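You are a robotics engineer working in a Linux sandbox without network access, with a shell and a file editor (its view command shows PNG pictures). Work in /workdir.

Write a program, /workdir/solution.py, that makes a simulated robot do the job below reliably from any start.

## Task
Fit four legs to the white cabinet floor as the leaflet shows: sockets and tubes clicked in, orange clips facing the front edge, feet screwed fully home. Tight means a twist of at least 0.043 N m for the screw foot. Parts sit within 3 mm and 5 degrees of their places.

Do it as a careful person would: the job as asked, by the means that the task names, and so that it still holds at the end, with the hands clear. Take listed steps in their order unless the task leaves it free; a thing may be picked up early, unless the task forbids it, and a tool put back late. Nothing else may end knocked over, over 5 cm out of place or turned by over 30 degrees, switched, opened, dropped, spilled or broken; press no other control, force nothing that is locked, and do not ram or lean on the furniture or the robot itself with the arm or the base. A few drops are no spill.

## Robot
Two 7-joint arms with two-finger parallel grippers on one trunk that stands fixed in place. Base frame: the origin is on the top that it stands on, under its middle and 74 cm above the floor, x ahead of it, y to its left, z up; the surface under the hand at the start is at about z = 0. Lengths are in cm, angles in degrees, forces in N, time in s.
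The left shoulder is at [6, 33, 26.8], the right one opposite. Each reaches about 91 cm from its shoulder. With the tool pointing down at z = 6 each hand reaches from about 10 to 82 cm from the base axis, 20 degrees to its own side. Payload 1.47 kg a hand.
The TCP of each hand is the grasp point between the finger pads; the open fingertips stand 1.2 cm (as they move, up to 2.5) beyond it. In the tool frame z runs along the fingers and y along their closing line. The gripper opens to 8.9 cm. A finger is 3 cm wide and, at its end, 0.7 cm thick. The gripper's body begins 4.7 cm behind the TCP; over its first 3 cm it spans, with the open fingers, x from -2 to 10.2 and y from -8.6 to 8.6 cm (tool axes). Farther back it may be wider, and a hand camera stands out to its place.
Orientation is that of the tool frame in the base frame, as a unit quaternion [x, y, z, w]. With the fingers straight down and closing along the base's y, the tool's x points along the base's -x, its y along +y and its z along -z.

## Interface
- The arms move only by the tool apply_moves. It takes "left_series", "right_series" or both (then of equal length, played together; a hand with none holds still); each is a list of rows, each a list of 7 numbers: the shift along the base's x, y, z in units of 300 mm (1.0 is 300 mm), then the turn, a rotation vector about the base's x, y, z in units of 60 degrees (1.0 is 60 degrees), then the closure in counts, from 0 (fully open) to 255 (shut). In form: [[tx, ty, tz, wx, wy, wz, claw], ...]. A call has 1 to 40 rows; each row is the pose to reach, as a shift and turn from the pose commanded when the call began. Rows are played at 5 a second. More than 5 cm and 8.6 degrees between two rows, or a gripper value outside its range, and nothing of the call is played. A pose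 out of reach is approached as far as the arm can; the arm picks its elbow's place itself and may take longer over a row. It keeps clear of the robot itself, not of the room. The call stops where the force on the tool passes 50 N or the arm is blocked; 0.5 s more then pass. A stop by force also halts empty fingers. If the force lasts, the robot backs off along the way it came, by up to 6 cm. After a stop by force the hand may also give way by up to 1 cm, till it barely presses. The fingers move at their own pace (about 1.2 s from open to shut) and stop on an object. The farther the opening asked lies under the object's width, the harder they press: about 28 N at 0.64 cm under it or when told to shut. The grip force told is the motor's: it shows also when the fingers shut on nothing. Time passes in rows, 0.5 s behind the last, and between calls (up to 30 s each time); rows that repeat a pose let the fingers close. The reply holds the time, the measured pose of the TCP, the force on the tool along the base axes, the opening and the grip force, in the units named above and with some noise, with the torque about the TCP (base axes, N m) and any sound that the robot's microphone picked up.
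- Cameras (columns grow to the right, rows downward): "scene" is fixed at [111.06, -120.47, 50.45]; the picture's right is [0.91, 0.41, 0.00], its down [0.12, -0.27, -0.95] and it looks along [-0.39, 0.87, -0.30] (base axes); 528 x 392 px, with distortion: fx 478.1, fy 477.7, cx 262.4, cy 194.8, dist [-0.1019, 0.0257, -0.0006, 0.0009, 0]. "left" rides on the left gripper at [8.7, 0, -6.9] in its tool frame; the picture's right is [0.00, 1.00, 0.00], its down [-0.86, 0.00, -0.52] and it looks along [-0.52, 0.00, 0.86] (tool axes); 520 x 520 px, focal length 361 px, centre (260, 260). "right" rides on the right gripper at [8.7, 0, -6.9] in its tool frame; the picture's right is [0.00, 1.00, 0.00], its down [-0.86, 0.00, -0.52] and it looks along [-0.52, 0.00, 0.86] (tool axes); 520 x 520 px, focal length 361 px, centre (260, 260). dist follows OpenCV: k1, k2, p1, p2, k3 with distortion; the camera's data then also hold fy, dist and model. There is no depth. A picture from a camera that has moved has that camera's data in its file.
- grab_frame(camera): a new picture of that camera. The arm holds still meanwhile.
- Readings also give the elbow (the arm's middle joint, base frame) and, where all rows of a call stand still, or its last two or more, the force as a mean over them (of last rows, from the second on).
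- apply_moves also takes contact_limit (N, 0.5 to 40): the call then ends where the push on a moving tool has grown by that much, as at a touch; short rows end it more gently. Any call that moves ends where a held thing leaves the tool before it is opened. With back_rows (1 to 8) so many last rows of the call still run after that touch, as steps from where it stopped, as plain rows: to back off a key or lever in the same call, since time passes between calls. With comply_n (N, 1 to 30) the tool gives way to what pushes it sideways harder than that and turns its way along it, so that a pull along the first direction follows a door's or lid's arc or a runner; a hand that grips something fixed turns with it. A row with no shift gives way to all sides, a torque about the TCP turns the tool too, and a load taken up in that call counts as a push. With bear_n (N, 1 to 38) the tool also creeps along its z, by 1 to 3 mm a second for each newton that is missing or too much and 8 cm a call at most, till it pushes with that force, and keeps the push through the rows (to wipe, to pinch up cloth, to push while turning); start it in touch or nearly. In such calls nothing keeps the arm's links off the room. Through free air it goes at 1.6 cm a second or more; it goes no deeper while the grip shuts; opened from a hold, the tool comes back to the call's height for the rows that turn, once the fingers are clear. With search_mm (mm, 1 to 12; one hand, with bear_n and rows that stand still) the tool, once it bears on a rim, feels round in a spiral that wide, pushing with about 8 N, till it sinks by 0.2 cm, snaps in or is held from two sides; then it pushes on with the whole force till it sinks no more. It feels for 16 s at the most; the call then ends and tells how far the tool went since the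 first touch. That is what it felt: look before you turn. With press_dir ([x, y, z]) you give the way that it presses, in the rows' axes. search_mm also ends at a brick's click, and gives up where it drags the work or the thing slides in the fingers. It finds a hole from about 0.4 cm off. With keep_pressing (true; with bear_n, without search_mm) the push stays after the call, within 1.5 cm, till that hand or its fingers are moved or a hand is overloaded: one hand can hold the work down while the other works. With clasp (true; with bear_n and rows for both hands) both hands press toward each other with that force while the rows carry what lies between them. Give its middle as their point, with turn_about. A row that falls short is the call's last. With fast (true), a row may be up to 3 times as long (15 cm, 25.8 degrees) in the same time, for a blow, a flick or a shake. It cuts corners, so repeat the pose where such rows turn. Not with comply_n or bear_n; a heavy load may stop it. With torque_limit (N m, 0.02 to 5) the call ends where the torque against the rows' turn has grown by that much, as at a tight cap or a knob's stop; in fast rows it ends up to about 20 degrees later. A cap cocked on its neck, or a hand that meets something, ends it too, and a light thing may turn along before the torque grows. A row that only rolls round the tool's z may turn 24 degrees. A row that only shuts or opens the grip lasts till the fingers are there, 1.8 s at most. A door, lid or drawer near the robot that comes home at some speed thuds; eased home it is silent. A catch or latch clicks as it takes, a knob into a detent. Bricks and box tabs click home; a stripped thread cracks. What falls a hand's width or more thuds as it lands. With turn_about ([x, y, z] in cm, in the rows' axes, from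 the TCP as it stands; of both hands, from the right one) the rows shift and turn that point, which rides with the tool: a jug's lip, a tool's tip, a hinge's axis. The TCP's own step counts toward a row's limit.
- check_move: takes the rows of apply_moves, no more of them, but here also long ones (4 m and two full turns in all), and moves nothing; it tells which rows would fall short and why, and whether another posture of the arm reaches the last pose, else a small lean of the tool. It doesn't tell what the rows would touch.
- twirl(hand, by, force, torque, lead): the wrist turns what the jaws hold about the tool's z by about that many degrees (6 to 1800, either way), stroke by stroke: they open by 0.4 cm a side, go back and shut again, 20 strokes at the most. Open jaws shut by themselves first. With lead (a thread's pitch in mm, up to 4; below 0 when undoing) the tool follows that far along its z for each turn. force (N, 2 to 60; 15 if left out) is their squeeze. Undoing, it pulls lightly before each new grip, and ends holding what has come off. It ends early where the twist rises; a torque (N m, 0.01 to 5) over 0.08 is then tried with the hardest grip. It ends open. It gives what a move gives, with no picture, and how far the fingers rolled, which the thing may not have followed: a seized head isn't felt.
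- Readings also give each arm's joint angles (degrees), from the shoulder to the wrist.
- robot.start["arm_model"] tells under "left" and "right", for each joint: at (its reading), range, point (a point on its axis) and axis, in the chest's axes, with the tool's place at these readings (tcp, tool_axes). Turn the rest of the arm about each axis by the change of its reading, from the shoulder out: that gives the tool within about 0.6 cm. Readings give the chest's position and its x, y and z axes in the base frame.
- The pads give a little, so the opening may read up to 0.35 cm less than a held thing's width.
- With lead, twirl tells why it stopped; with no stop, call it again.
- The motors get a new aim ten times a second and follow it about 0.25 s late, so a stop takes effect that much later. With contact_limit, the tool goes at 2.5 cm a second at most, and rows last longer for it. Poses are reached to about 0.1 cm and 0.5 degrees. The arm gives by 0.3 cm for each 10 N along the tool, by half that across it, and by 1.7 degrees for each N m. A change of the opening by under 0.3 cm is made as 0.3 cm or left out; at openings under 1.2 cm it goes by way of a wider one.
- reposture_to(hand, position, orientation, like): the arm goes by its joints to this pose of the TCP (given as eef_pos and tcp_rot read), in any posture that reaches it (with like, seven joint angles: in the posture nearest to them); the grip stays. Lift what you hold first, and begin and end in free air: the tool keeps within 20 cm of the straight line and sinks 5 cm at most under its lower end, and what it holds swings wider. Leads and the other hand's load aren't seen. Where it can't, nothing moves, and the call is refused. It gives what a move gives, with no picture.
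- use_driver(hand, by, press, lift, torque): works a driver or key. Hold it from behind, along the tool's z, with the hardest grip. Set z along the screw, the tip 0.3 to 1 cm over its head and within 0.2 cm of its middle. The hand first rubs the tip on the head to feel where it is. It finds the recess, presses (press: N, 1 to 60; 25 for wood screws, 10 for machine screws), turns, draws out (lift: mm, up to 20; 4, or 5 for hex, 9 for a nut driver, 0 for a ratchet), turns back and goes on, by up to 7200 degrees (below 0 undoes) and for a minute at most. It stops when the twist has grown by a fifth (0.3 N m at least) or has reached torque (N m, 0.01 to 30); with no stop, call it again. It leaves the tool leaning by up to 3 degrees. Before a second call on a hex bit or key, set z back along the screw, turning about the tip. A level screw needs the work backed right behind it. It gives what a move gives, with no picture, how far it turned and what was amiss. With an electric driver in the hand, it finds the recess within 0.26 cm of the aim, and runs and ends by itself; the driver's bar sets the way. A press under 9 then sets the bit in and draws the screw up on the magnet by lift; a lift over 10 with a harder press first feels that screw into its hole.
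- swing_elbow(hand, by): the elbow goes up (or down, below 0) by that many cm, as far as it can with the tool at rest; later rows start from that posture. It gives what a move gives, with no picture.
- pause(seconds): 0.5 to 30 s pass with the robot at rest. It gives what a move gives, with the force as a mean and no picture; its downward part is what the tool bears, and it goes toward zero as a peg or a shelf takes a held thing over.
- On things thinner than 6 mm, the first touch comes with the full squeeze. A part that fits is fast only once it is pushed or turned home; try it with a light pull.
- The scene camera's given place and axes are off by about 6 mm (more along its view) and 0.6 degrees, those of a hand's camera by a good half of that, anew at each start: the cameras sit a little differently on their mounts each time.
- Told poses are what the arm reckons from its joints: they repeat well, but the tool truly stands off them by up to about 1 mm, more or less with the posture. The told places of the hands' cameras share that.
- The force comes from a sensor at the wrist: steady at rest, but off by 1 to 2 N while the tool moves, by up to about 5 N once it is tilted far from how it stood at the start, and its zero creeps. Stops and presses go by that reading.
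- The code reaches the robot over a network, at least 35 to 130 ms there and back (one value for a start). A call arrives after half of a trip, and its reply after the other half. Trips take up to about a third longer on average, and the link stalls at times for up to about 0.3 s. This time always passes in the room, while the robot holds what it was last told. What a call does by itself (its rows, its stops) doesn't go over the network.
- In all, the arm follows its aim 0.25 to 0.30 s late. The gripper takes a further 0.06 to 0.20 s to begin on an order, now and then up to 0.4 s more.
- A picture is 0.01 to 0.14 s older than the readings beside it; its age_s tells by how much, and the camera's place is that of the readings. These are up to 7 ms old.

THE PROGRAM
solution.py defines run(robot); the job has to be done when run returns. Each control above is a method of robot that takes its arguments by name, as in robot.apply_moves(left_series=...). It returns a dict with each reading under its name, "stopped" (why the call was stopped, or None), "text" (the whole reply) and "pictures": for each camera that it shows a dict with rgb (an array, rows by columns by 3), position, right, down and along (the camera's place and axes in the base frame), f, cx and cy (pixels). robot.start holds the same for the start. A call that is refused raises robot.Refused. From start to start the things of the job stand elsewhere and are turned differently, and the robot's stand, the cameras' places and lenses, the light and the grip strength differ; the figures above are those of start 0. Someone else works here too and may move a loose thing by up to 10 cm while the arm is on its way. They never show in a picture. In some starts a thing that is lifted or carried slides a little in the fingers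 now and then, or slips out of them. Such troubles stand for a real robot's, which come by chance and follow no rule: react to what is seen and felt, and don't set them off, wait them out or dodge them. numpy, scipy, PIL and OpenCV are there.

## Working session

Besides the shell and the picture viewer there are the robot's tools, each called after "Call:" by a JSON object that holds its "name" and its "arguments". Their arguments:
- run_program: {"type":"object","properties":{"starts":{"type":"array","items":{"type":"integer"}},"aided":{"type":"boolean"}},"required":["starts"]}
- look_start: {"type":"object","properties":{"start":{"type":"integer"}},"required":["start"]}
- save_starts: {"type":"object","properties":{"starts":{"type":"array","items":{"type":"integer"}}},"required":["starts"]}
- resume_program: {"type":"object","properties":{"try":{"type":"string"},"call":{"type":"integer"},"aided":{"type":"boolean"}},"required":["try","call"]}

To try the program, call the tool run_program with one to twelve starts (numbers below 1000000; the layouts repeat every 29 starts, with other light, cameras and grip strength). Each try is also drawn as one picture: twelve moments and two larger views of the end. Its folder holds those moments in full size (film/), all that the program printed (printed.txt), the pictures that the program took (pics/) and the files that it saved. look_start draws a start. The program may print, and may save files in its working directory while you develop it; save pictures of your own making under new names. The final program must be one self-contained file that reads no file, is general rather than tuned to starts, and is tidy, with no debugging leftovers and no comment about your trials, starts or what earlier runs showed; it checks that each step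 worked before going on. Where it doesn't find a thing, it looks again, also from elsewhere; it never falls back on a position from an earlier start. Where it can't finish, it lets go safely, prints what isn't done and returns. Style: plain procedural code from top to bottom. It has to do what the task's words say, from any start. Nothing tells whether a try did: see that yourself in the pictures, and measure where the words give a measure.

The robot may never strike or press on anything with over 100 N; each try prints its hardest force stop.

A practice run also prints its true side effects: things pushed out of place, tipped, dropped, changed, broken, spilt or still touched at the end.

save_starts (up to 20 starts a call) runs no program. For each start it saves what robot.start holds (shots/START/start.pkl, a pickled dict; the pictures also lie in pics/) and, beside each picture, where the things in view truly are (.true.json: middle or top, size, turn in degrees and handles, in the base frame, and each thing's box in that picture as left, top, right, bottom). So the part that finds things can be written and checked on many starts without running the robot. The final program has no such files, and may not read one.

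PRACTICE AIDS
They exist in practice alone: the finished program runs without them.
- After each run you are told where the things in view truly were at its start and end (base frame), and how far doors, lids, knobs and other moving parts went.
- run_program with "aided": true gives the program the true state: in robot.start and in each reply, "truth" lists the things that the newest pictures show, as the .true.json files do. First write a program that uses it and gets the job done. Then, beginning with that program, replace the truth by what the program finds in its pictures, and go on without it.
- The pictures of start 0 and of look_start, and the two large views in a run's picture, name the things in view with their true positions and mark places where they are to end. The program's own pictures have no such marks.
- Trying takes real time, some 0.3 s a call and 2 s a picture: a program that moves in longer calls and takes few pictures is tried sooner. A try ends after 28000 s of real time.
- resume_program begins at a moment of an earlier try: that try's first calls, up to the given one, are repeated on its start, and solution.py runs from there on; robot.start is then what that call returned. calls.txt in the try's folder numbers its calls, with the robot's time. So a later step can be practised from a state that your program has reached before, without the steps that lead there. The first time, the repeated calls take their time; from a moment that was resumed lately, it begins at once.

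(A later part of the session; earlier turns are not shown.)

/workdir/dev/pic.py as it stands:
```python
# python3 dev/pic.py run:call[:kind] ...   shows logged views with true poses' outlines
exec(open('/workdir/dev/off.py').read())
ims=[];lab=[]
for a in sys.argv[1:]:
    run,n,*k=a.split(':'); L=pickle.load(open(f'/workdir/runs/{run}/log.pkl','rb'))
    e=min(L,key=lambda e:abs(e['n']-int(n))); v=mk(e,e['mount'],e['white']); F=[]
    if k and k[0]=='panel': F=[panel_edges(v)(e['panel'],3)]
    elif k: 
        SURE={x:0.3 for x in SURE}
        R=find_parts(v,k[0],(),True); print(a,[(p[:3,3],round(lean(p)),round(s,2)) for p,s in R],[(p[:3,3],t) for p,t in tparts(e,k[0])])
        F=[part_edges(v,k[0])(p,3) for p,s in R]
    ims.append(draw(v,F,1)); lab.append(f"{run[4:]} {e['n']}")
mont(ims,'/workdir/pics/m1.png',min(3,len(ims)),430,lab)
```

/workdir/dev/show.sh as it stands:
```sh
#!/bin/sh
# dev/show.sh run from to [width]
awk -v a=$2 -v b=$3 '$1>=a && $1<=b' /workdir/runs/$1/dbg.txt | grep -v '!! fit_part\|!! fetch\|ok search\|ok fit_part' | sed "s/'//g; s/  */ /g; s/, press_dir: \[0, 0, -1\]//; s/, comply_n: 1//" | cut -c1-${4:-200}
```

```bash
cd /workdir; for s in 41 56; do echo "=== $s"; n=$(grep DROP runs/027_start$s/dbg.txt | tail -1 | awk '{print $1}'); dev/show.sh 027_start$s $n $((n+45)) 250 | head -42; done
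```

```text
=== 41
 131 208.1 DROP socket [62.61 13.49 21. ]
 132 208.1 . l 1 {} [62.57, 13.49, 21.02] F [-0.3, -0.2, -0.6] M [0.02, -0.05, 0.01] o 8.88 q7 -5.4 [heard: thud]
 137 218.0 found socket z36 [([63.22 25.24 3.16], 0, 0, 1.0, [ 0.02 -0.06 -0.04], 0), ([62.92 9.85 2.39], 23, 49, 0.8, [0.22 0.35 0.09], 14), ([47.02 25.54 1.46], 180, -180, 0.66, [-16.18 0.24 -1.74], 0)]
 137 218.0 found socket z36 [([63.22 25.24 3.16], 0, 0, 1.0, [ 0.02 -0.06 -0.04], 0), ([62.75 9.71 2.83], 0, 0, 0.73, [0.05 0.21 0.53], 14)]
 137 218.0 found tube z36 [([56. 16.29 4.88], 0, 0, 0.99, [ 0.2 -0.11 0.18], 0), ([55.82 24.96 4.91], 0, 0, 0.92, [ 0.12 -0.24 0.21], 0)]
 137 218.0 found clip z36 [([71.41 21.21 1.8 ], 0, -90, 0.94, [ 0.42 0.16 -1.1 ], 0)]
 137 218.0 found foot z36 [([42.91 13.18 1.66], 0, 0, 0.66, [-0.39 -0.12 -0.84], 0), ([47.76 25.1 2.24], 0, 0, 0.65, [-0.24 -0. -0.66], 0)]
 140 226.9 leg 1 [59.31 1.09] local [0.01 0.01] err panel err [-0.06 -0.05] -0.0 [51.1, -13.0, 0.9] 91.0
 144 230.7 found socket z17 [([63.14 25.28 3.21], 0, 0, 1.0, [-0.06 -0.02 0.01], 0)]
 144 230.7 examined [62.83 9.52 2.49] 27 26 err [0.13 0.02 0.19] 14
 145 230.7 way left H27 t-15 [63.91 10.07 5.02] room 1.9 direct
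 151 246.8 ok take [left, socket, 1]
 154 251.3 held socket [-0.83 -0.05 3.58] score 0.74 lean 28.7 err [-0.25 0.1 0.26] true tilt 31 
 154 251.3 leg 1 [59.36 1.11] local [-0.03 -0. ] err panel err [ 0.05 -0.04] 0.0 [51.1, -13.0, 0.9] 91.0
 156 254.8 . l 2 {contact_limit: 7} [60.74, 0.03, 9.15] F [-0.6, 0.1, -0.7] M [0.01, -0.07, 0.0] o 4.16 q7 -6.8 [left hand out of reach, approached as far as the arm can: row 1 (row 1: the arm is stretched; short by 0.9 cm and 1.0 degrees)]
 164 264.1 . l 14 {bear_n: 4.1} [60.94, 0.22, 6.93] F [-0.9, 0.4, 3.3] M [0.05, -0.01, 0.01] o 4.16 q7 -2.3 []
 166 269.3 . l 4 {} [60.73, 0.24, 9.5] F [-0.5, 0.2, -0.5] M [-0.01, -0.07, 0.0] o 6.24 q7 -2.2 [left hand out of reach, approached as far as the arm can: row 2 (row 2: the arm is stretched; short by 2.8 cm and 0.0 degrees)]
 167 271.4 !! insert the left arm fell short of its aim
 168 271.4 . l 3 {} [60.57, 0.35, 12.33] F [-0.3, -0.1, -0.5] M [0.04, -0.04, 0.0] o 6.24 q7 -2.0 [left hand out of reach, approached as far as the arm can: row 2 (row 2: the arm is stretched; short by 2.8 cm and 0.0 degrees)]
 170 273.4 . l 2 {} [60.45, 0.39, 13.22] F [-1.4, -0.1, -0.3] M [0.03, -0.19, -0.03] o 6.24 q7 -0.9 [left hand out of reach, approached as far as the arm can: row 1 (row 1: the arm is stretched; short by 1.9 cm and 0.0 degrees)]
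 172 275.2 . l 2 {} [60.28, 0.48, 14.33] F [-0.1, -0.1, 0.0] M [0.03, -0.02, 0.01] o 6.24 q7 -0.7 [left hand out of reach, approached as far as the arm can: row 1 (row 1: the arm is stretched; short by 1.3 cm and 0.0 degrees)]
 174 277.0 . l 2 {} [60.17, 0.6, 15.14] F [-0.3, 0.1, -0.8] M [0.01, -0.02, 0.01] o 6.24 q7 -0.8 [left hand out of reach, approached as far as the arm can: row 1 (row 1: the arm is stretched; short by 1.0 cm and 0.0 degrees)]
=== 56
 137 209.3 DROP socket [59.94 8.13 21. ]
 138 209.3 . l 1 {} [59.96, 8.09, 20.99] F [0.2, -0.2, -0.5] M [0.04, 0.03, 0.01] o 8.89 q7 -5.3 [heard: thud]
 143 220.3 found socket z36 [([60.68 6.44 3.87], 29, -77, 1.0, [ 0.08 0.14 -0.13], 29), ([62.47 31.93 3.09], 0, 0, 1.0, [ 0.07 0.13 -0.11], 0)]
 143 220.3 found socket z36 [([62.47 31.93 3.09], 0, 0, 1.0, [ 0.07 0.13 -0.11], 0), ([60.63 6.64 3.97], 0, 0, 0.71, [ 0.03 0.34 -0.03], 29)]
 143 220.3 found tube z36 [([55.08 32.8 4.8 ], 0, 0, 0.95, [ 0.18 -0.1 0.1 ], 0), ([53.83 24.15 4.73], 0, 0, 0.93, [0.13 0.05 0.03], 0)]
 143 220.3 found clip z36 [([69.82 26.81 1.86], 0, -99, 0.9, [ 0.32 0.47 -1.04], 0)]
 143 220.3 found foot z36 [([47.31 34.24 2.59], 0, 0, 0.74, [ 0.01 0.34 -0.31], 0)]
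 146 228.2 !! see_leg the legs place is not where it was
 153 241.9 found socket z36 [([62.5 32.04 3.06], 0, 0, 1.0, [ 0.1 0.24 -0.14], 0), ([60.65 6.49 3.6 ], 29, -77, 0.95, [ 0.05 0.19 -0.4 ], 29)]
 153 241.9 found socket z36 [([62.5 32.04 3.06], 0, 0, 1.0, [ 0.1 0.24 -0.14], 0), ([60.62 6.68 4.16], 0, 0, 0.7, [0.02 0.38 0.16], 29)]
 153 241.9 found tube z36 [([53.84 24.24 4.71], 0, 0, 0.92, [0.14 0.14 0.01], 0)]
 153 241.9 found clip z36 [([69.67 26.61 2.59], 0, -99, 0.9, [ 0.16 0.27 -0.31], 0)]
 153 241.9 found foot z36 [([47.26 34.43 2.52], 0, 0, 0.8, [-0.04 0.53 -0.38], 0)]
 156 249.1 !! see_leg the legs place is not where it was
 163 261.2 found socket z36 [([62.51 31.93 3.11], 0, 0, 0.99, [ 0.11 0.13 -0.09], 0), ([60.72 6.41 3.64], 29, -77, 0.96, [ 0.12 0.11 -0.36], 29)]
 163 261.2 found socket z36 [([62.51 31.93 3.11], 0, 0, 0.99, [ 0.11 0.13 -0.09], 0), ([60.69 6.6 4.18], 0, 0, 0.7, [0.09 0.3 0.18], 29)]
 163 261.2 found tube z36 [([53.87 24.14 4.74], 0, 0, 0.92, [0.17 0.04 0.04], 0)]
 163 261.2 found clip z36 [([69.69 26.6 2.55], 0, -98, 0.91, [ 0.19 0.25 -0.35], 0)]
 163 261.2 found foot z36 [([47.2 34.45 2.28], 0, 0, 0.81, [-0.1 0.55 -0.62], 0)]
 166 269.2 !! see_leg the legs place is not where it was
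 173 280.6 found socket z36 [([62.51 32.16 2.71], 4, 90, 0.99, [ 0.11 0.36 -0.49], 0), ([60.66 6.45 3.6 ], 29, -77, 0.97, [ 0.06 0.15 -0.4 ], 29)]
 173 280.6 found socket z36 [([62.5 31.99 3.04], 0, 0, 0.99, [ 0.1 0.19 -0.16], 0), ([60.63 6.64 4.23], 0, 0, 0.72, [0.03 0.34 0.23], 29)]
 173 280.6 found tube z36 [([53.85 24.18 4.7 ], 0, 0, 0.88, [0.15 0.08 0. ], 0)]
 173 280.6 found clip z36 [([69.63 26.53 2.68], 0, -99, 0.9, [ 0.13 0.19 -0.22], 0)]
 173 280.6 found foot z36 [([47.31 34.31 2.58], 0, 0, 0.7, [ 0.01 0.41 -0.32], 0)]
 176 287.9 !! see_leg the legs place is not where it was
```

```bash
cd /workdir; for s in 24 33; do echo "=== $s"; n=$(grep DROP runs/027_start$s/dbg.txt | tail -1 | awk '{print $1}'); dev/show.sh 027_start$s $n $((n+60)) 230 | grep -v 'found \(tube\|clip\|foot\)' | head -24; done; python3 dev/pic.py 027_start24:65:socket 027_start33:188:socket 027_start16:330:tube 027_start18:560:clip >/dev/null
```

```text
=== 24
 48 72.8 DROP socket [ 59.01 -37.69 21. ]
 49 72.8 . r 1 {} [59.04, -37.71, 21.03] F [-0.6, 0.3, -0.3] M [-0.05, -0.08, 0.01] o 8.88 q7 0.0 [heard: thud]
 54 80.1 found socket z36 [([ 58.56 -37.36 5.09], 180, -180, 1.0, [ 0.06 0.04 -1.31], 0)]
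 54 80.1 found socket z36 []
 57 88.0 leg 0 [ 60.59 -23.65] local [-0. -0.01] err panel err [0.06 0.05] 0.2 [53.5, -8.9, 0.9] 84.0
 61 91.5 found socket z18 []
 61 91.5 examined [ 58.55 -37.38 4.87] 0 180 err [ 0.05 0.02 -1.53] 0
 61 91.5 !! way_for_fallen the fallen socket lies where it cannot be taken
 61 91.5 !! take the fallen socket lies where it cannot be taken
 66 100.0 found socket z36 [([ 58.58 -37.31 5.1 ], 180, -180, 1.0, [ 0.08 0.09 -1.3 ], 0)]
 66 100.0 found socket z36 []
 69 106.1 leg 0 [ 60.6 -23.64] local [-0.02 -0. ] err panel err [0.06 0.05] 0.2 [53.5, -8.9, 0.9] 84.0
 73 109.8 found socket z17 []
 73 109.8 examined [ 58.54 -37.39 4.85] 0 180 err [ 0.04 0.01 -1.55] 0
 73 109.8 !! way_for_fallen the fallen socket lies where it cannot be taken
 73 109.8 !! take the fallen socket lies where it cannot be taken
 78 118.5 found socket z36 [([ 58.5 -37.31 5.06], 180, -180, 1.0, [ 0. 0.09 -1.34], 0)]
 78 118.5 found socket z36 []
 81 124.6 leg 0 [ 60.57 -23.67] local [-0. -0.01] err panel err [0.01 0.02] 0.3 [53.5, -8.9, 0.9] 84.0
 85 128.1 found socket z17 []
 85 128.1 examined [ 58.54 -37.38 4.86] 0 180 err [ 0.04 0.02 -1.54] 0
 85 128.1 !! way_for_fallen the fallen socket lies where it cannot be taken
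 85 128.1 !! take the fallen socket lies where it cannot be taken
 90 136.5 found socket z36 [([ 58.55 -37.34 5.1 ], 180, -180, 1.0, [ 0.05 0.06 -1.3 ], 0)]
=== 33
 146 234.5 DROP socket [59.83 12.03 21. ]
 147 234.5 . l 1 {} [59.8, 11.99, 21.03] F [0.5, -0.2, 0.1] M [0.04, 0.07, 0.01] o 8.89 q7 -5.9 [heard: thud]
 152 243.8 found socket z36 [([60.23 23.01 3.14], 0, 0, 1.0, [ 0.03 0.11 -0.06], 0), ([44.01 23.18 1.88], 0, 0, 0.78, [-8.29 7.28 -0.72], 106)]
 152 243.8 found socket z36 [([60.23 23.01 3.14], 0, 0, 1.0, [ 0.03 0.11 -0.06], 0), ([44.01 23.18 1.88], 0, 0, 0.78, [-8.29 7.28 -0.72], 106)]
 155 251.7 found socket z18 [([60.13 22.91 3.12], 2, 177, 1.0, [-0.07 0.01 -0.08], 0)]
 155 251.7 examined [60.14 22.91 3.14] -183 1 err [-0.06 0.01 -0.06] 0
 159 263.2 ok take [left, socket, 1]
 162 267.0 held socket [-0.03 -0.01 2.11] score 0.92 lean 0.1 err [-0.02 -0.07 0. ] true tilt 0 
 162 267.0 leg 1 [59.56 7.87] local [ 0. -0.] err panel err [-0.06 0.03] 0.1 [52.9, -7.1, 0.9] 97.0
 169 273.6 . l 14 {bear_n: 5} [59.55, 7.88, 5.72] F [1.5, -0.9, 3.1] M [0.06, 0.05, 0.0] o 4.0 q7 -5.4 []
 170 277.1 . l 8 {bear_n: 12} [59.59, 7.87, 5.4] F [0.3, -0.6, 10.5] M [0.1, 0.08, 0.0] o 4.0 q7 -5.4 []
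 171 279.5 . l 8 {bear_n: 18} [59.57, 7.86, 5.28] F [1.2, -0.9, 16.1] M [0.04, 0.05, 0.0] o 4.0 q7 -5.1 []
 172 281.7 . l 8 {bear_n: 22} [59.57, 7.86, 4.89] F [0.5, -0.3, 20.1] M [0.02, 0.11, 0.0] o 4.0 q7 -5.3 [heard: snap]
 173 284.0 . l 8 {bear_n: 2} [59.36, 7.97, 4.88] F [3.1, -1.8, 1.1] M [0.05, 0.09, 0.0] o 4.0 q7 -5.1 []
 173 286.2 ok insert [left, 1]
 177 292.4 found socket z36 []
 177 292.4 found socket z36 [([52.32 16.06 2.7 ], 111, -106, 0.68, [0.02 0.16 0.1 ], 106)]
 177 292.4 found socket z36 []
 180 299.6 leg 3 [42.53 5.68] local [ 0. -0.] err panel err [-0.03 -0.1 ] -0.6 [52.8, -7.0, 0.9] 98.0
 184 304.4 found socket z18 [([43.2 23.52 2.56], 111, -32, 0.65, [-9.1 7.62 -0.04], 106)]
 184 304.4 examined [52.27 15.86 2.48] 73 107 err [-0.03 -0.04 -0.12] 106
 184 304.4 !! way_for_fallen the fallen socket lies where it cannot be taken
 184 304.4 !! take the fallen socket lies where it cannot be taken
 189 314.8 found socket z36 [([44.68 22.98 1.71], 24, -4, 0.94, [-7.62 7.08 -0.89], 106), ([52.35 15.87 3.19], 106, -106, 0.85, [ 0.05 -0.03 0.59], 106), ([39.11 32.62 2. ], 0, 0, 0.74, [-13.19 16.72 -0.6 ], 106)]
```

View /workdir/pics/m1.png

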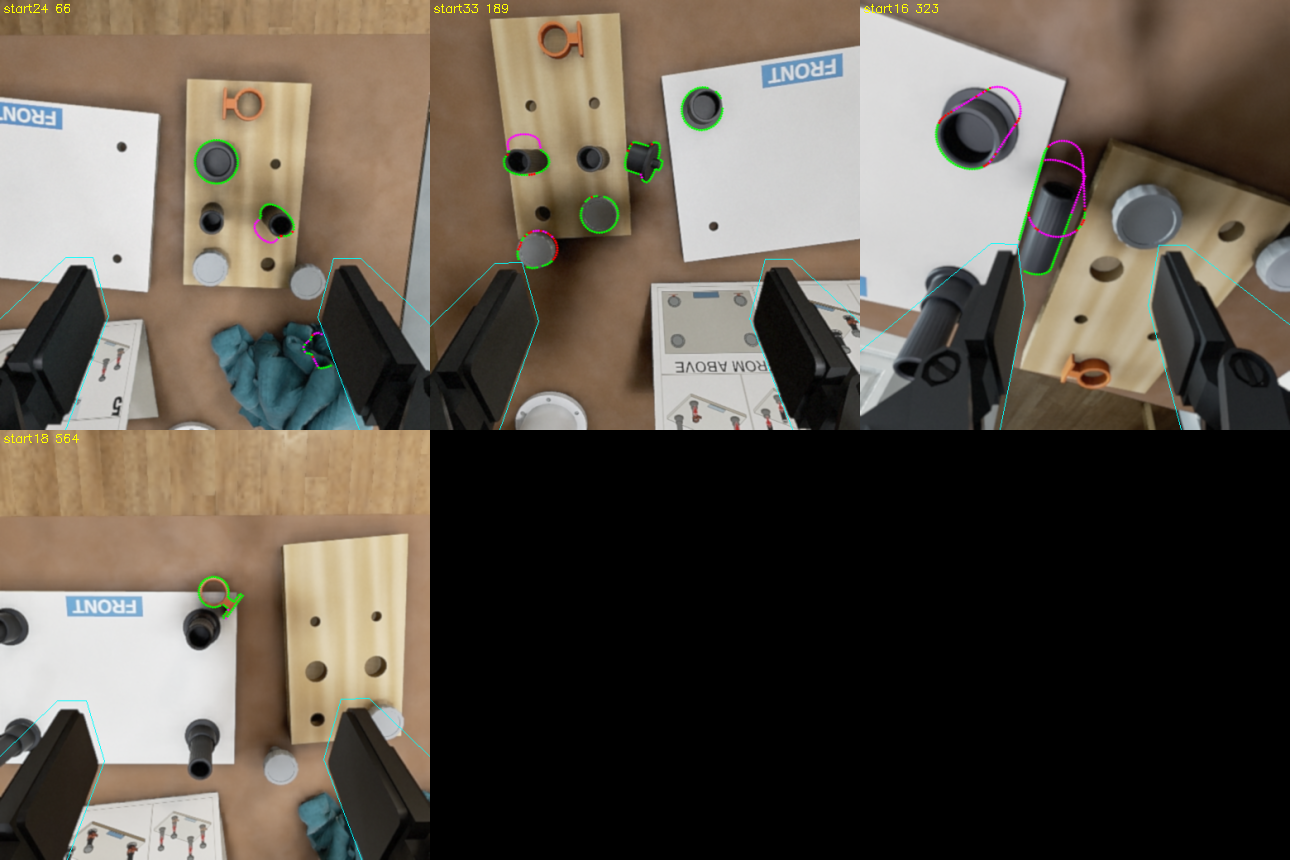

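```bash
cd /workdir; n=$(grep 'DROP tube' runs/027_start18/dbg.txt | head -1 | awk '{print $1}'); dev/show.sh 027_start18 $n $((n+150)) 210 | grep -v 'found \(socket\|clip\|foot\)' | head -75
```

```text
 255 404.5 DROP tube [60.44 8.79 21. ]
 256 404.5 . l 1 {} [60.5, 8.73, 21.02] F [-0.4, -0.1, -0.1] M [0.02, -0.04, 0.01] o 8.89 q7 -5.9 [heard: thud]
 261 413.9 found tube z36 [([52.98 29.76 4.68], 0, 0, 1.0, [-0.02 -0.14 -0.02], 0)]
 261 413.9 found tube z36 [([52.98 29.76 4.68], 0, 0, 1.0, [-0.02 -0.14 -0.02], 0)]
 264 420.1 found tube z18 [([53.11 29.94 4.62], 1, 0, 0.89, [ 0.11 0.04 -0.08], 0)]
 264 420.1 examined [53.1 29.95 4.59] 0 1 err [ 0.1 0.05 -0.11] 0
 268 430.2 ok take [left, tube, 1]
 272 434.3 . l 3 {contact_limit: 10} [59.18, 8.28, 17.46] F [-0.1, 0.1, -0.5] M [0.0, -0.02, 0.03] o 3.12 q7 -4.6 stopped in row 3 (left hand): the force on the tool changed by as much as was asked; the command
 273 436.2 held tube [-0.8 0.25 1.7 ] score 0.30 lean 11.6 err [-0.63 0.19 2.04] true tilt 2 
 277 441.2 held tube [-0.28 -0.01 -0.33] score 1.00 lean 1.7 err [-0.02 -0.01 0.04] true tilt 2 
 277 441.2 leg 1 [61.03 7.18] local [-0.03 0. ] err [ 0.03 -0.02] panel err [0.14 0. ] 0.1 [52.2, -6.7, 0.9] 89.0
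 278 441.2 . l 2 {} [62.0, 5.87, 16.41] F [-0.1, -0.6, 3.4] M [0.11, 0.02, 0.03] o 3.12 q7 62.5 stopped in row 2 (left hand): the force on the tool passed its limit at 61 N (the readings are from after the stop
 278 442.8 !! insert the left arm was stopped: stopped in row 2 (left hand): the force on the tool passed its limit at 61 N (the readings are from after the stop); the commanded pose is now the measured one
 279 442.8 . l 3 {} [61.95, 5.98, 24.87] F [-0.6, 0.0, -0.2] M [0.02, -0.09, 0.02] o 3.12 q7 63.6 [stops so far: 1, the hardest at 61 N]
 280 444.2 . l 13 {} [39.97, 43.02, 29.92] F [-0.4, 0.0, -0.5] M [0.03, -0.06, 0.02] o 3.12 q7 18.3 [stops so far: 1, the hardest at 61 N]
 282 448.5 . l 12 {} [59.03, 8.08, 20.97] F [-0.3, 0.1, -0.2] M [0.01, -0.05, 0.02] o 3.12 q7 -5.5 [stops so far: 1, the hardest at 61 N]
 283 451.5 . l 2 {} [59.06, 8.13, 14.34] F [-0.4, 0.1, -0.4] M [0.0, -0.07, 0.02] o 3.12 q7 -6.2 [stops so far: 1, the hardest at 61 N]
 284 452.5 held tube [-0.32 0.01 -0.26] score 0.74 lean 0.4 err [-0.13 0. 0.1 ] true tilt 0 
 284 452.5 leg 1 [61. 7.21] local [-0. 0.] err [0. 0.01] panel err [0.13 0.01] 0.3 [52.2, -6.7, 0.9] 89.0
 285 452.5 . l 2 {} [61.24, 7.2, 11.06] F [-0.4, -0.1, -0.2] M [0.04, -0.06, 0.03] o 3.12 q7 -6.9 [stops so far: 1, the hardest at 61 N]
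 286 454.2 . l 2 {contact_limit: 7} [61.22, 7.05, 9.41] F [-0.5, -0.1, -0.5] M [0.03, -0.08, 0.02] o 3.12 q7 -7.0 [stops so far: 1, the hardest at 61 N]
 287 455.4 . l 1 {} [61.33, 7.04, 9.41] F [-0.3, -0.1, -0.5] M [0.04, -0.04, 0.03] o 3.12 q7 -7.0 [stops so far: 1, the hardest at 61 N]
 288 456.2 . l 1 {} [61.25, 7.09, 9.51] F [-0.5, 0.0, -0.3] M [0.02, -0.06, 0.02] o 3.12 q7 -7.4 [stops so far: 1, the hardest at 61 N]
 290 458.1 . l 14 {bear_n: 5} [61.2, 7.14, 7.53] F [-1.8, 0.6, 5.7] M [0.08, -0.03, 0.06] o 3.12 q7 -7.5 [stops so far: 1, the hardest at 61 N]
 291 461.5 . l 14 {bear_n: 5} [61.18, 7.16, 7.53] F [1.4, -0.8, 3.5] M [0.04, -0.1, -0.01] o 3.12 q7 -7.7 [stops so far: 1, the hardest at 61 N]
 292 464.9 . l 2 {} [61.02, 7.21, 11.05] F [-0.2, -0.3, -0.9] M [0.07, -0.02, 0.02] o 3.12 q7 -6.9 [stops so far: 1, the hardest at 61 N]
 294 467.0 . l 1 {contact_limit: 10} [61.14, 7.14, 11.48] F [-0.3, -0.2, -0.7] M [0.05, -0.05, 0.02] o 3.12 q7 -6.9 [stops so far: 1, the hardest at 61 N]
 295 467.8 . l 3 {} [61.11, 7.13, 20.93] F [-0.2, -0.3, -1.0] M [0.06, -0.02, 0.01] o 3.12 q7 -5.3 [stops so far: 1, the hardest at 61 N]
 296 468.9 . l 9 {} [59.47, 5.75, 21.05] F [-0.3, 0.0, -0.3] M [0.02, -0.05, 0.02] o 3.12 q7 62.1 [stops so far: 1, the hardest at 61 N]
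 297 471.4 . l 2 {} [59.5, 5.59, 14.42] F [-0.4, 0.1, -0.1] M [0.01, -0.06, 0.03] o 3.12 q7 61.2 [stops so far: 1, the hardest at 61 N]
 298 472.4 held tube [-0.25 0. -0.37] score 1.00 lean 0.2 err [-0.03 -0.06 0. ] true tilt 1 
 298 472.4 leg 1 [60.89 7.25] local [-0.02 0. ] err [-0.01 0.05] panel err [ 0.07 -0.07] 0.4 [52.2, -6.6, 0.9] 89.0
 299 472.4 . l 2 {} [60.99, 7.38, 10.94] F [-0.3, -0.2, -0.4] M [0.03, -0.06, 0.02] o 3.12 q7 57.2 [stops so far: 1, the hardest at 61 N]
 300 473.7 . l 2 {contact_limit: 7} [61.05, 7.49, 9.27] F [-0.1, -0.2, -0.4] M [0.04, -0.02, 0.02] o 3.12 q7 57.6 [stops so far: 1, the hardest at 61 N]
 301 474.9 . l 1 {} [61.0, 7.4, 9.36] F [-0.2, -0.1, -0.6] M [0.03, -0.02, 0.01] o 3.12 q7 57.7 [stops so far: 1, the hardest at 61 N]
 302 475.7 . l 1 {} [61.08, 7.45, 9.29] F [-0.4, 0.0, -0.4] M [0.03, -0.06, 0.02] o 3.12 q7 56.9 [stops so far: 1, the hardest at 61 N]
 304 477.6 . l 14 {bear_n: 5} [61.13, 7.41, 7.52] F [-1.2, 0.3, 4.4] M [0.03, -0.02, 0.03] o 3.12 q7 56.5 [stops so far: 1, the hardest at 61 N]
 305 481.0 . l 14 {bear_n: 5} [61.13, 7.41, 7.52] F [-1.3, 0.3, 4.5] M [0.03, -0.04, 0.04] o 3.12 q7 56.5 [stops so far: 1, the hardest at 61 N]
 306 484.4 . l 2 {} [60.95, 7.47, 10.91] F [-0.3, 0.1, -0.8] M [0.0, -0.04, 0.02] o 3.12 q7 57.6 [stops so far: 1, the hardest at 61 N]
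 308 486.5 . l 1 {contact_limit: 10} [61.16, 7.41, 11.31] F [-0.3, 0.3, -0.8] M [-0.04, -0.05, 0.02] o 3.12 q7 57.7 [stops so far: 1, the hardest at 61 N]
 309 487.3 . l 3 {} [61.14, 7.43, 21.02] F [-0.5, -0.2, -0.5] M [0.03, -0.07, 0.02] o 3.12 q7 60.2 [stops so far: 1, the hardest at 61 N]
 310 488.5 . l 18 {} [61.07, 9.45, 21.06] F [-0.2, -0.2, -0.4] M [0.04, -0.03, 0.03] o 3.12 q7 -72.1 [stops so far: 1, the hardest at 61 N]
 311 492.7 . l 2 {} [61.16, 9.56, 14.17] F [-0.3, -0.3, -0.6] M [0.06, -0.04, 0.01] o 3.12 q7 -72.4 [stops so far: 1, the hardest at 61 N]
 312 493.9 held tube [-0.18 0.02 -0.46] score 0.59 lean 0.2 err [-0.02 0.05 -0.13] true tilt 0 
 312 493.9 leg 1 [60.93 7.26] local [-0.01 0.01] err [0.03 0.06] panel err [ 0.13 -0.08] 0.6 [52.2, -6.6, 0.9] 89.0
 313 493.9 . l 2 {} [60.97, 7.06, 10.99] F [-0.3, 0.1, -0.4] M [0.03, -0.05, 0.02] o 3.12 q7 -69.4 [stops so far: 1, the hardest at 61 N]
 314 495.6 . l 2 {contact_limit: 7} [60.83, 7.09, 9.2] F [-0.3, -0.3, -0.7] M [0.05, -0.05, 0.02] o 3.12 q7 -70.2 [stops so far: 1, the hardest at 61 N]
 315 496.9 . l 1 {} [61.05, 7.12, 9.25] F [-0.3, 0.0, -0.5] M [0.02, -0.04, 0.02] o 3.12 q7 -70.3 [stops so far: 1, the hardest at 61 N]
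 316 497.7 . l 1 {} [60.96, 7.05, 9.18] F [-0.2, -0.2, -0.5] M [0.04, -0.04, 0.02] o 3.12 q7 -70.6 [stops so far: 1, the hardest at 61 N]
 317 498.5 . l 1 {} [60.96, 7.09, 9.27] F [-0.3, -0.1, -0.5] M [0.03, -0.06, 0.03] o 3.12 q7 -70.2 [stops so far: 1, the hardest at 61 N]
 319 500.4 . l 14 {bear_n: 5} [60.92, 7.09, 7.52] F [-0.2, 0.5, 4.5] M [-0.06, -0.09, 0.01] o 3.12 q7 -70.7 [stops so far: 1, the hardest at 61 N]
 320 503.8 . l 14 {bear_n: 5} [60.92, 7.09, 7.52] F [-0.2, 0.4, 4.7] M [-0.05, -0.1, 0.02] o 3.12 q7 -70.7 [stops so far: 1, the hardest at 61 N]
 321 507.2 . l 2 {} [60.74, 7.16, 10.82] F [-0.2, 0.2, -0.6] M [-0.01, -0.03, 0.02] o 3.12 q7 -70.5 [stops so far: 1, the hardest at 61 N]
 323 509.2 . l 1 {contact_limit: 10} [60.94, 7.07, 11.22] F [-0.4, 0.1, -0.5] M [-0.01, -0.06, 0.03] o 3.12 q7 -70.4 [stops so far: 1, the hardest at 61 N]
 324 510.0 . l 3 {} [60.86, 7.1, 20.95] F [-0.3, 0.2, -0.7] M [0.0, -0.05, 0.03] o 3.12 q7 -70.1 [stops so far: 1, the hardest at 61 N]
 325 511.2 . l 9 {} [58.88, 8.25, 21.06] F [0.0, -0.1, -0.4] M [0.03, -0.01, 0.03] o 3.12 q7 -4.0 [stops so far: 1, the hardest at 61 N]
 326 513.6 . l 2 {} [58.89, 8.23, 14.27] F [-0.1, 0.3, -0.5] M [-0.02, -0.03, 0.02] o 3.12 q7 -4.7 [stops so far: 1, the hardest at 61 N]
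 327 514.6 held tube [-0.3 0.02 -0.28] score 0.70 lean 0.3 err [-0.09 0. 0.04] true tilt 0 
 327 514.6 leg 1 [60.78 7.31] local [-0. 0.] err [-0.02 0.01] panel err [ 0.11 -0.05] 0.7 [52.1, -6.6, 0.9] 89.0
 328 514.6 . l 2 {} [60.99, 7.25, 10.97] F [-0.3, 0.2, -0.5] M [-0.02, -0.04, 0.03] o 3.12 q7 -6.0 [stops so far: 1, the hardest at 61 N]
 329 516.5 . l 2 {contact_limit: 7} [61.08, 7.21, 9.44] F [-0.1, 0.1, -0.6] M [0.01, -0.02, 0.02] o 3.12 q7 -6.2 [stops so far: 1, the hardest at 61 N]
 331 518.8 . l 14 {bear_n: 5} [60.96, 7.25, 7.52] F [-3.0, 1.1, 5.3] M [0.06, -0.05, 0.05] o 3.12 q7 -6.3 [stops so far: 1, the hardest at 61 N]
 332 522.2 . l 14 {bear_n: 5} [60.96, 7.25, 7.52] F [-1.2, 0.3, 4.6] M [0.05, -0.11, 0.03] o 3.12 q7 -6.3 [stops so far: 1, the hardest at 61 N]
 333 525.6 . l 2 {} [60.83, 7.27, 11.03] F [-0.6, 0.2, -0.6] M [-0.01, -0.09, 0.02] o 3.12 q7 -5.3 [stops so far: 1, the hardest at 61 N]
 335 527.6 . l 1 {contact_limit: 10} [60.95, 7.27, 11.45] F [-0.2, 0.0, -0.2] M [0.01, -0.03, 0.02] o 3.12 q7 -5.3 [stops so far: 1, the hardest at 61 N]
 335 528.5 ok insert [left, 1]
 336 528.5 . l 4 {} [60.94, 7.27, 24.91] F [-0.1, 0.0, -0.9] M [0.03, -0.03, 0.02] o 3.12 q7 -4.2 [stops so far: 1, the hardest at 61 N]
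 337 529.9 . l 12 {} [39.98, 42.93, 30.09] F [-0.4, 0.0, -0.3] M [0.01, -0.04, 0.02] o 3.12 q7 12.8 [stops so far: 1, the hardest at 61 N]
 339 533.8 . l 15 {} [49.97, -7.93, 35.98] F [-0.5, 0.4, -0.4] M [-0.04, -0.06, 0.01] o 3.12 q7 52.7 [stops so far: 1, the hardest at 61 N]
 341 538.1 . l 7 {} [56.69, 1.44, 21.1] F [0.0, -0.1, -0.2] M [0.02, -0.01, 0.03] o 3.12 q7 1.1 [stops so far: 1, the hardest at 61 N]
 341 540.3 DROP tube [56.6 1.51 21. ]
 342 540.3 . l 1 {} [56.62, 1.49, 20.99] F [-0.4, -0.1, -0.1] M [0.03, -0.06, 0.02] o 8.84 q7 1.0 [heard: thud, stops so far: 1, the hardest at 61 N]
 343 541.9 . l 2 {} [56.6, 1.46, 25.01] F [-0.4, -0.1, -0.2] M [0.03, -0.06, 0.02] o 8.84 q7 1.0 [stops so far: 1, the hardest at 61 N]
 344 542.9 . l 13 {} [40.04, 43.04, 30.0] F [-0.3, -0.4, -0.1] M [0.07, -0.05, 0.04] o 8.84 q7 7.6 [stops so far: 1, the hardest at 61 N]
 346 547.4 . l 13 {} [51.66, 1.47, 36.02] F [-0.4, 0.2, -0.1] M [-0.02, -0.06, 0.01] o 8.84 q7 43.5 [stops so far: 1, the hardest at 61 N]
```

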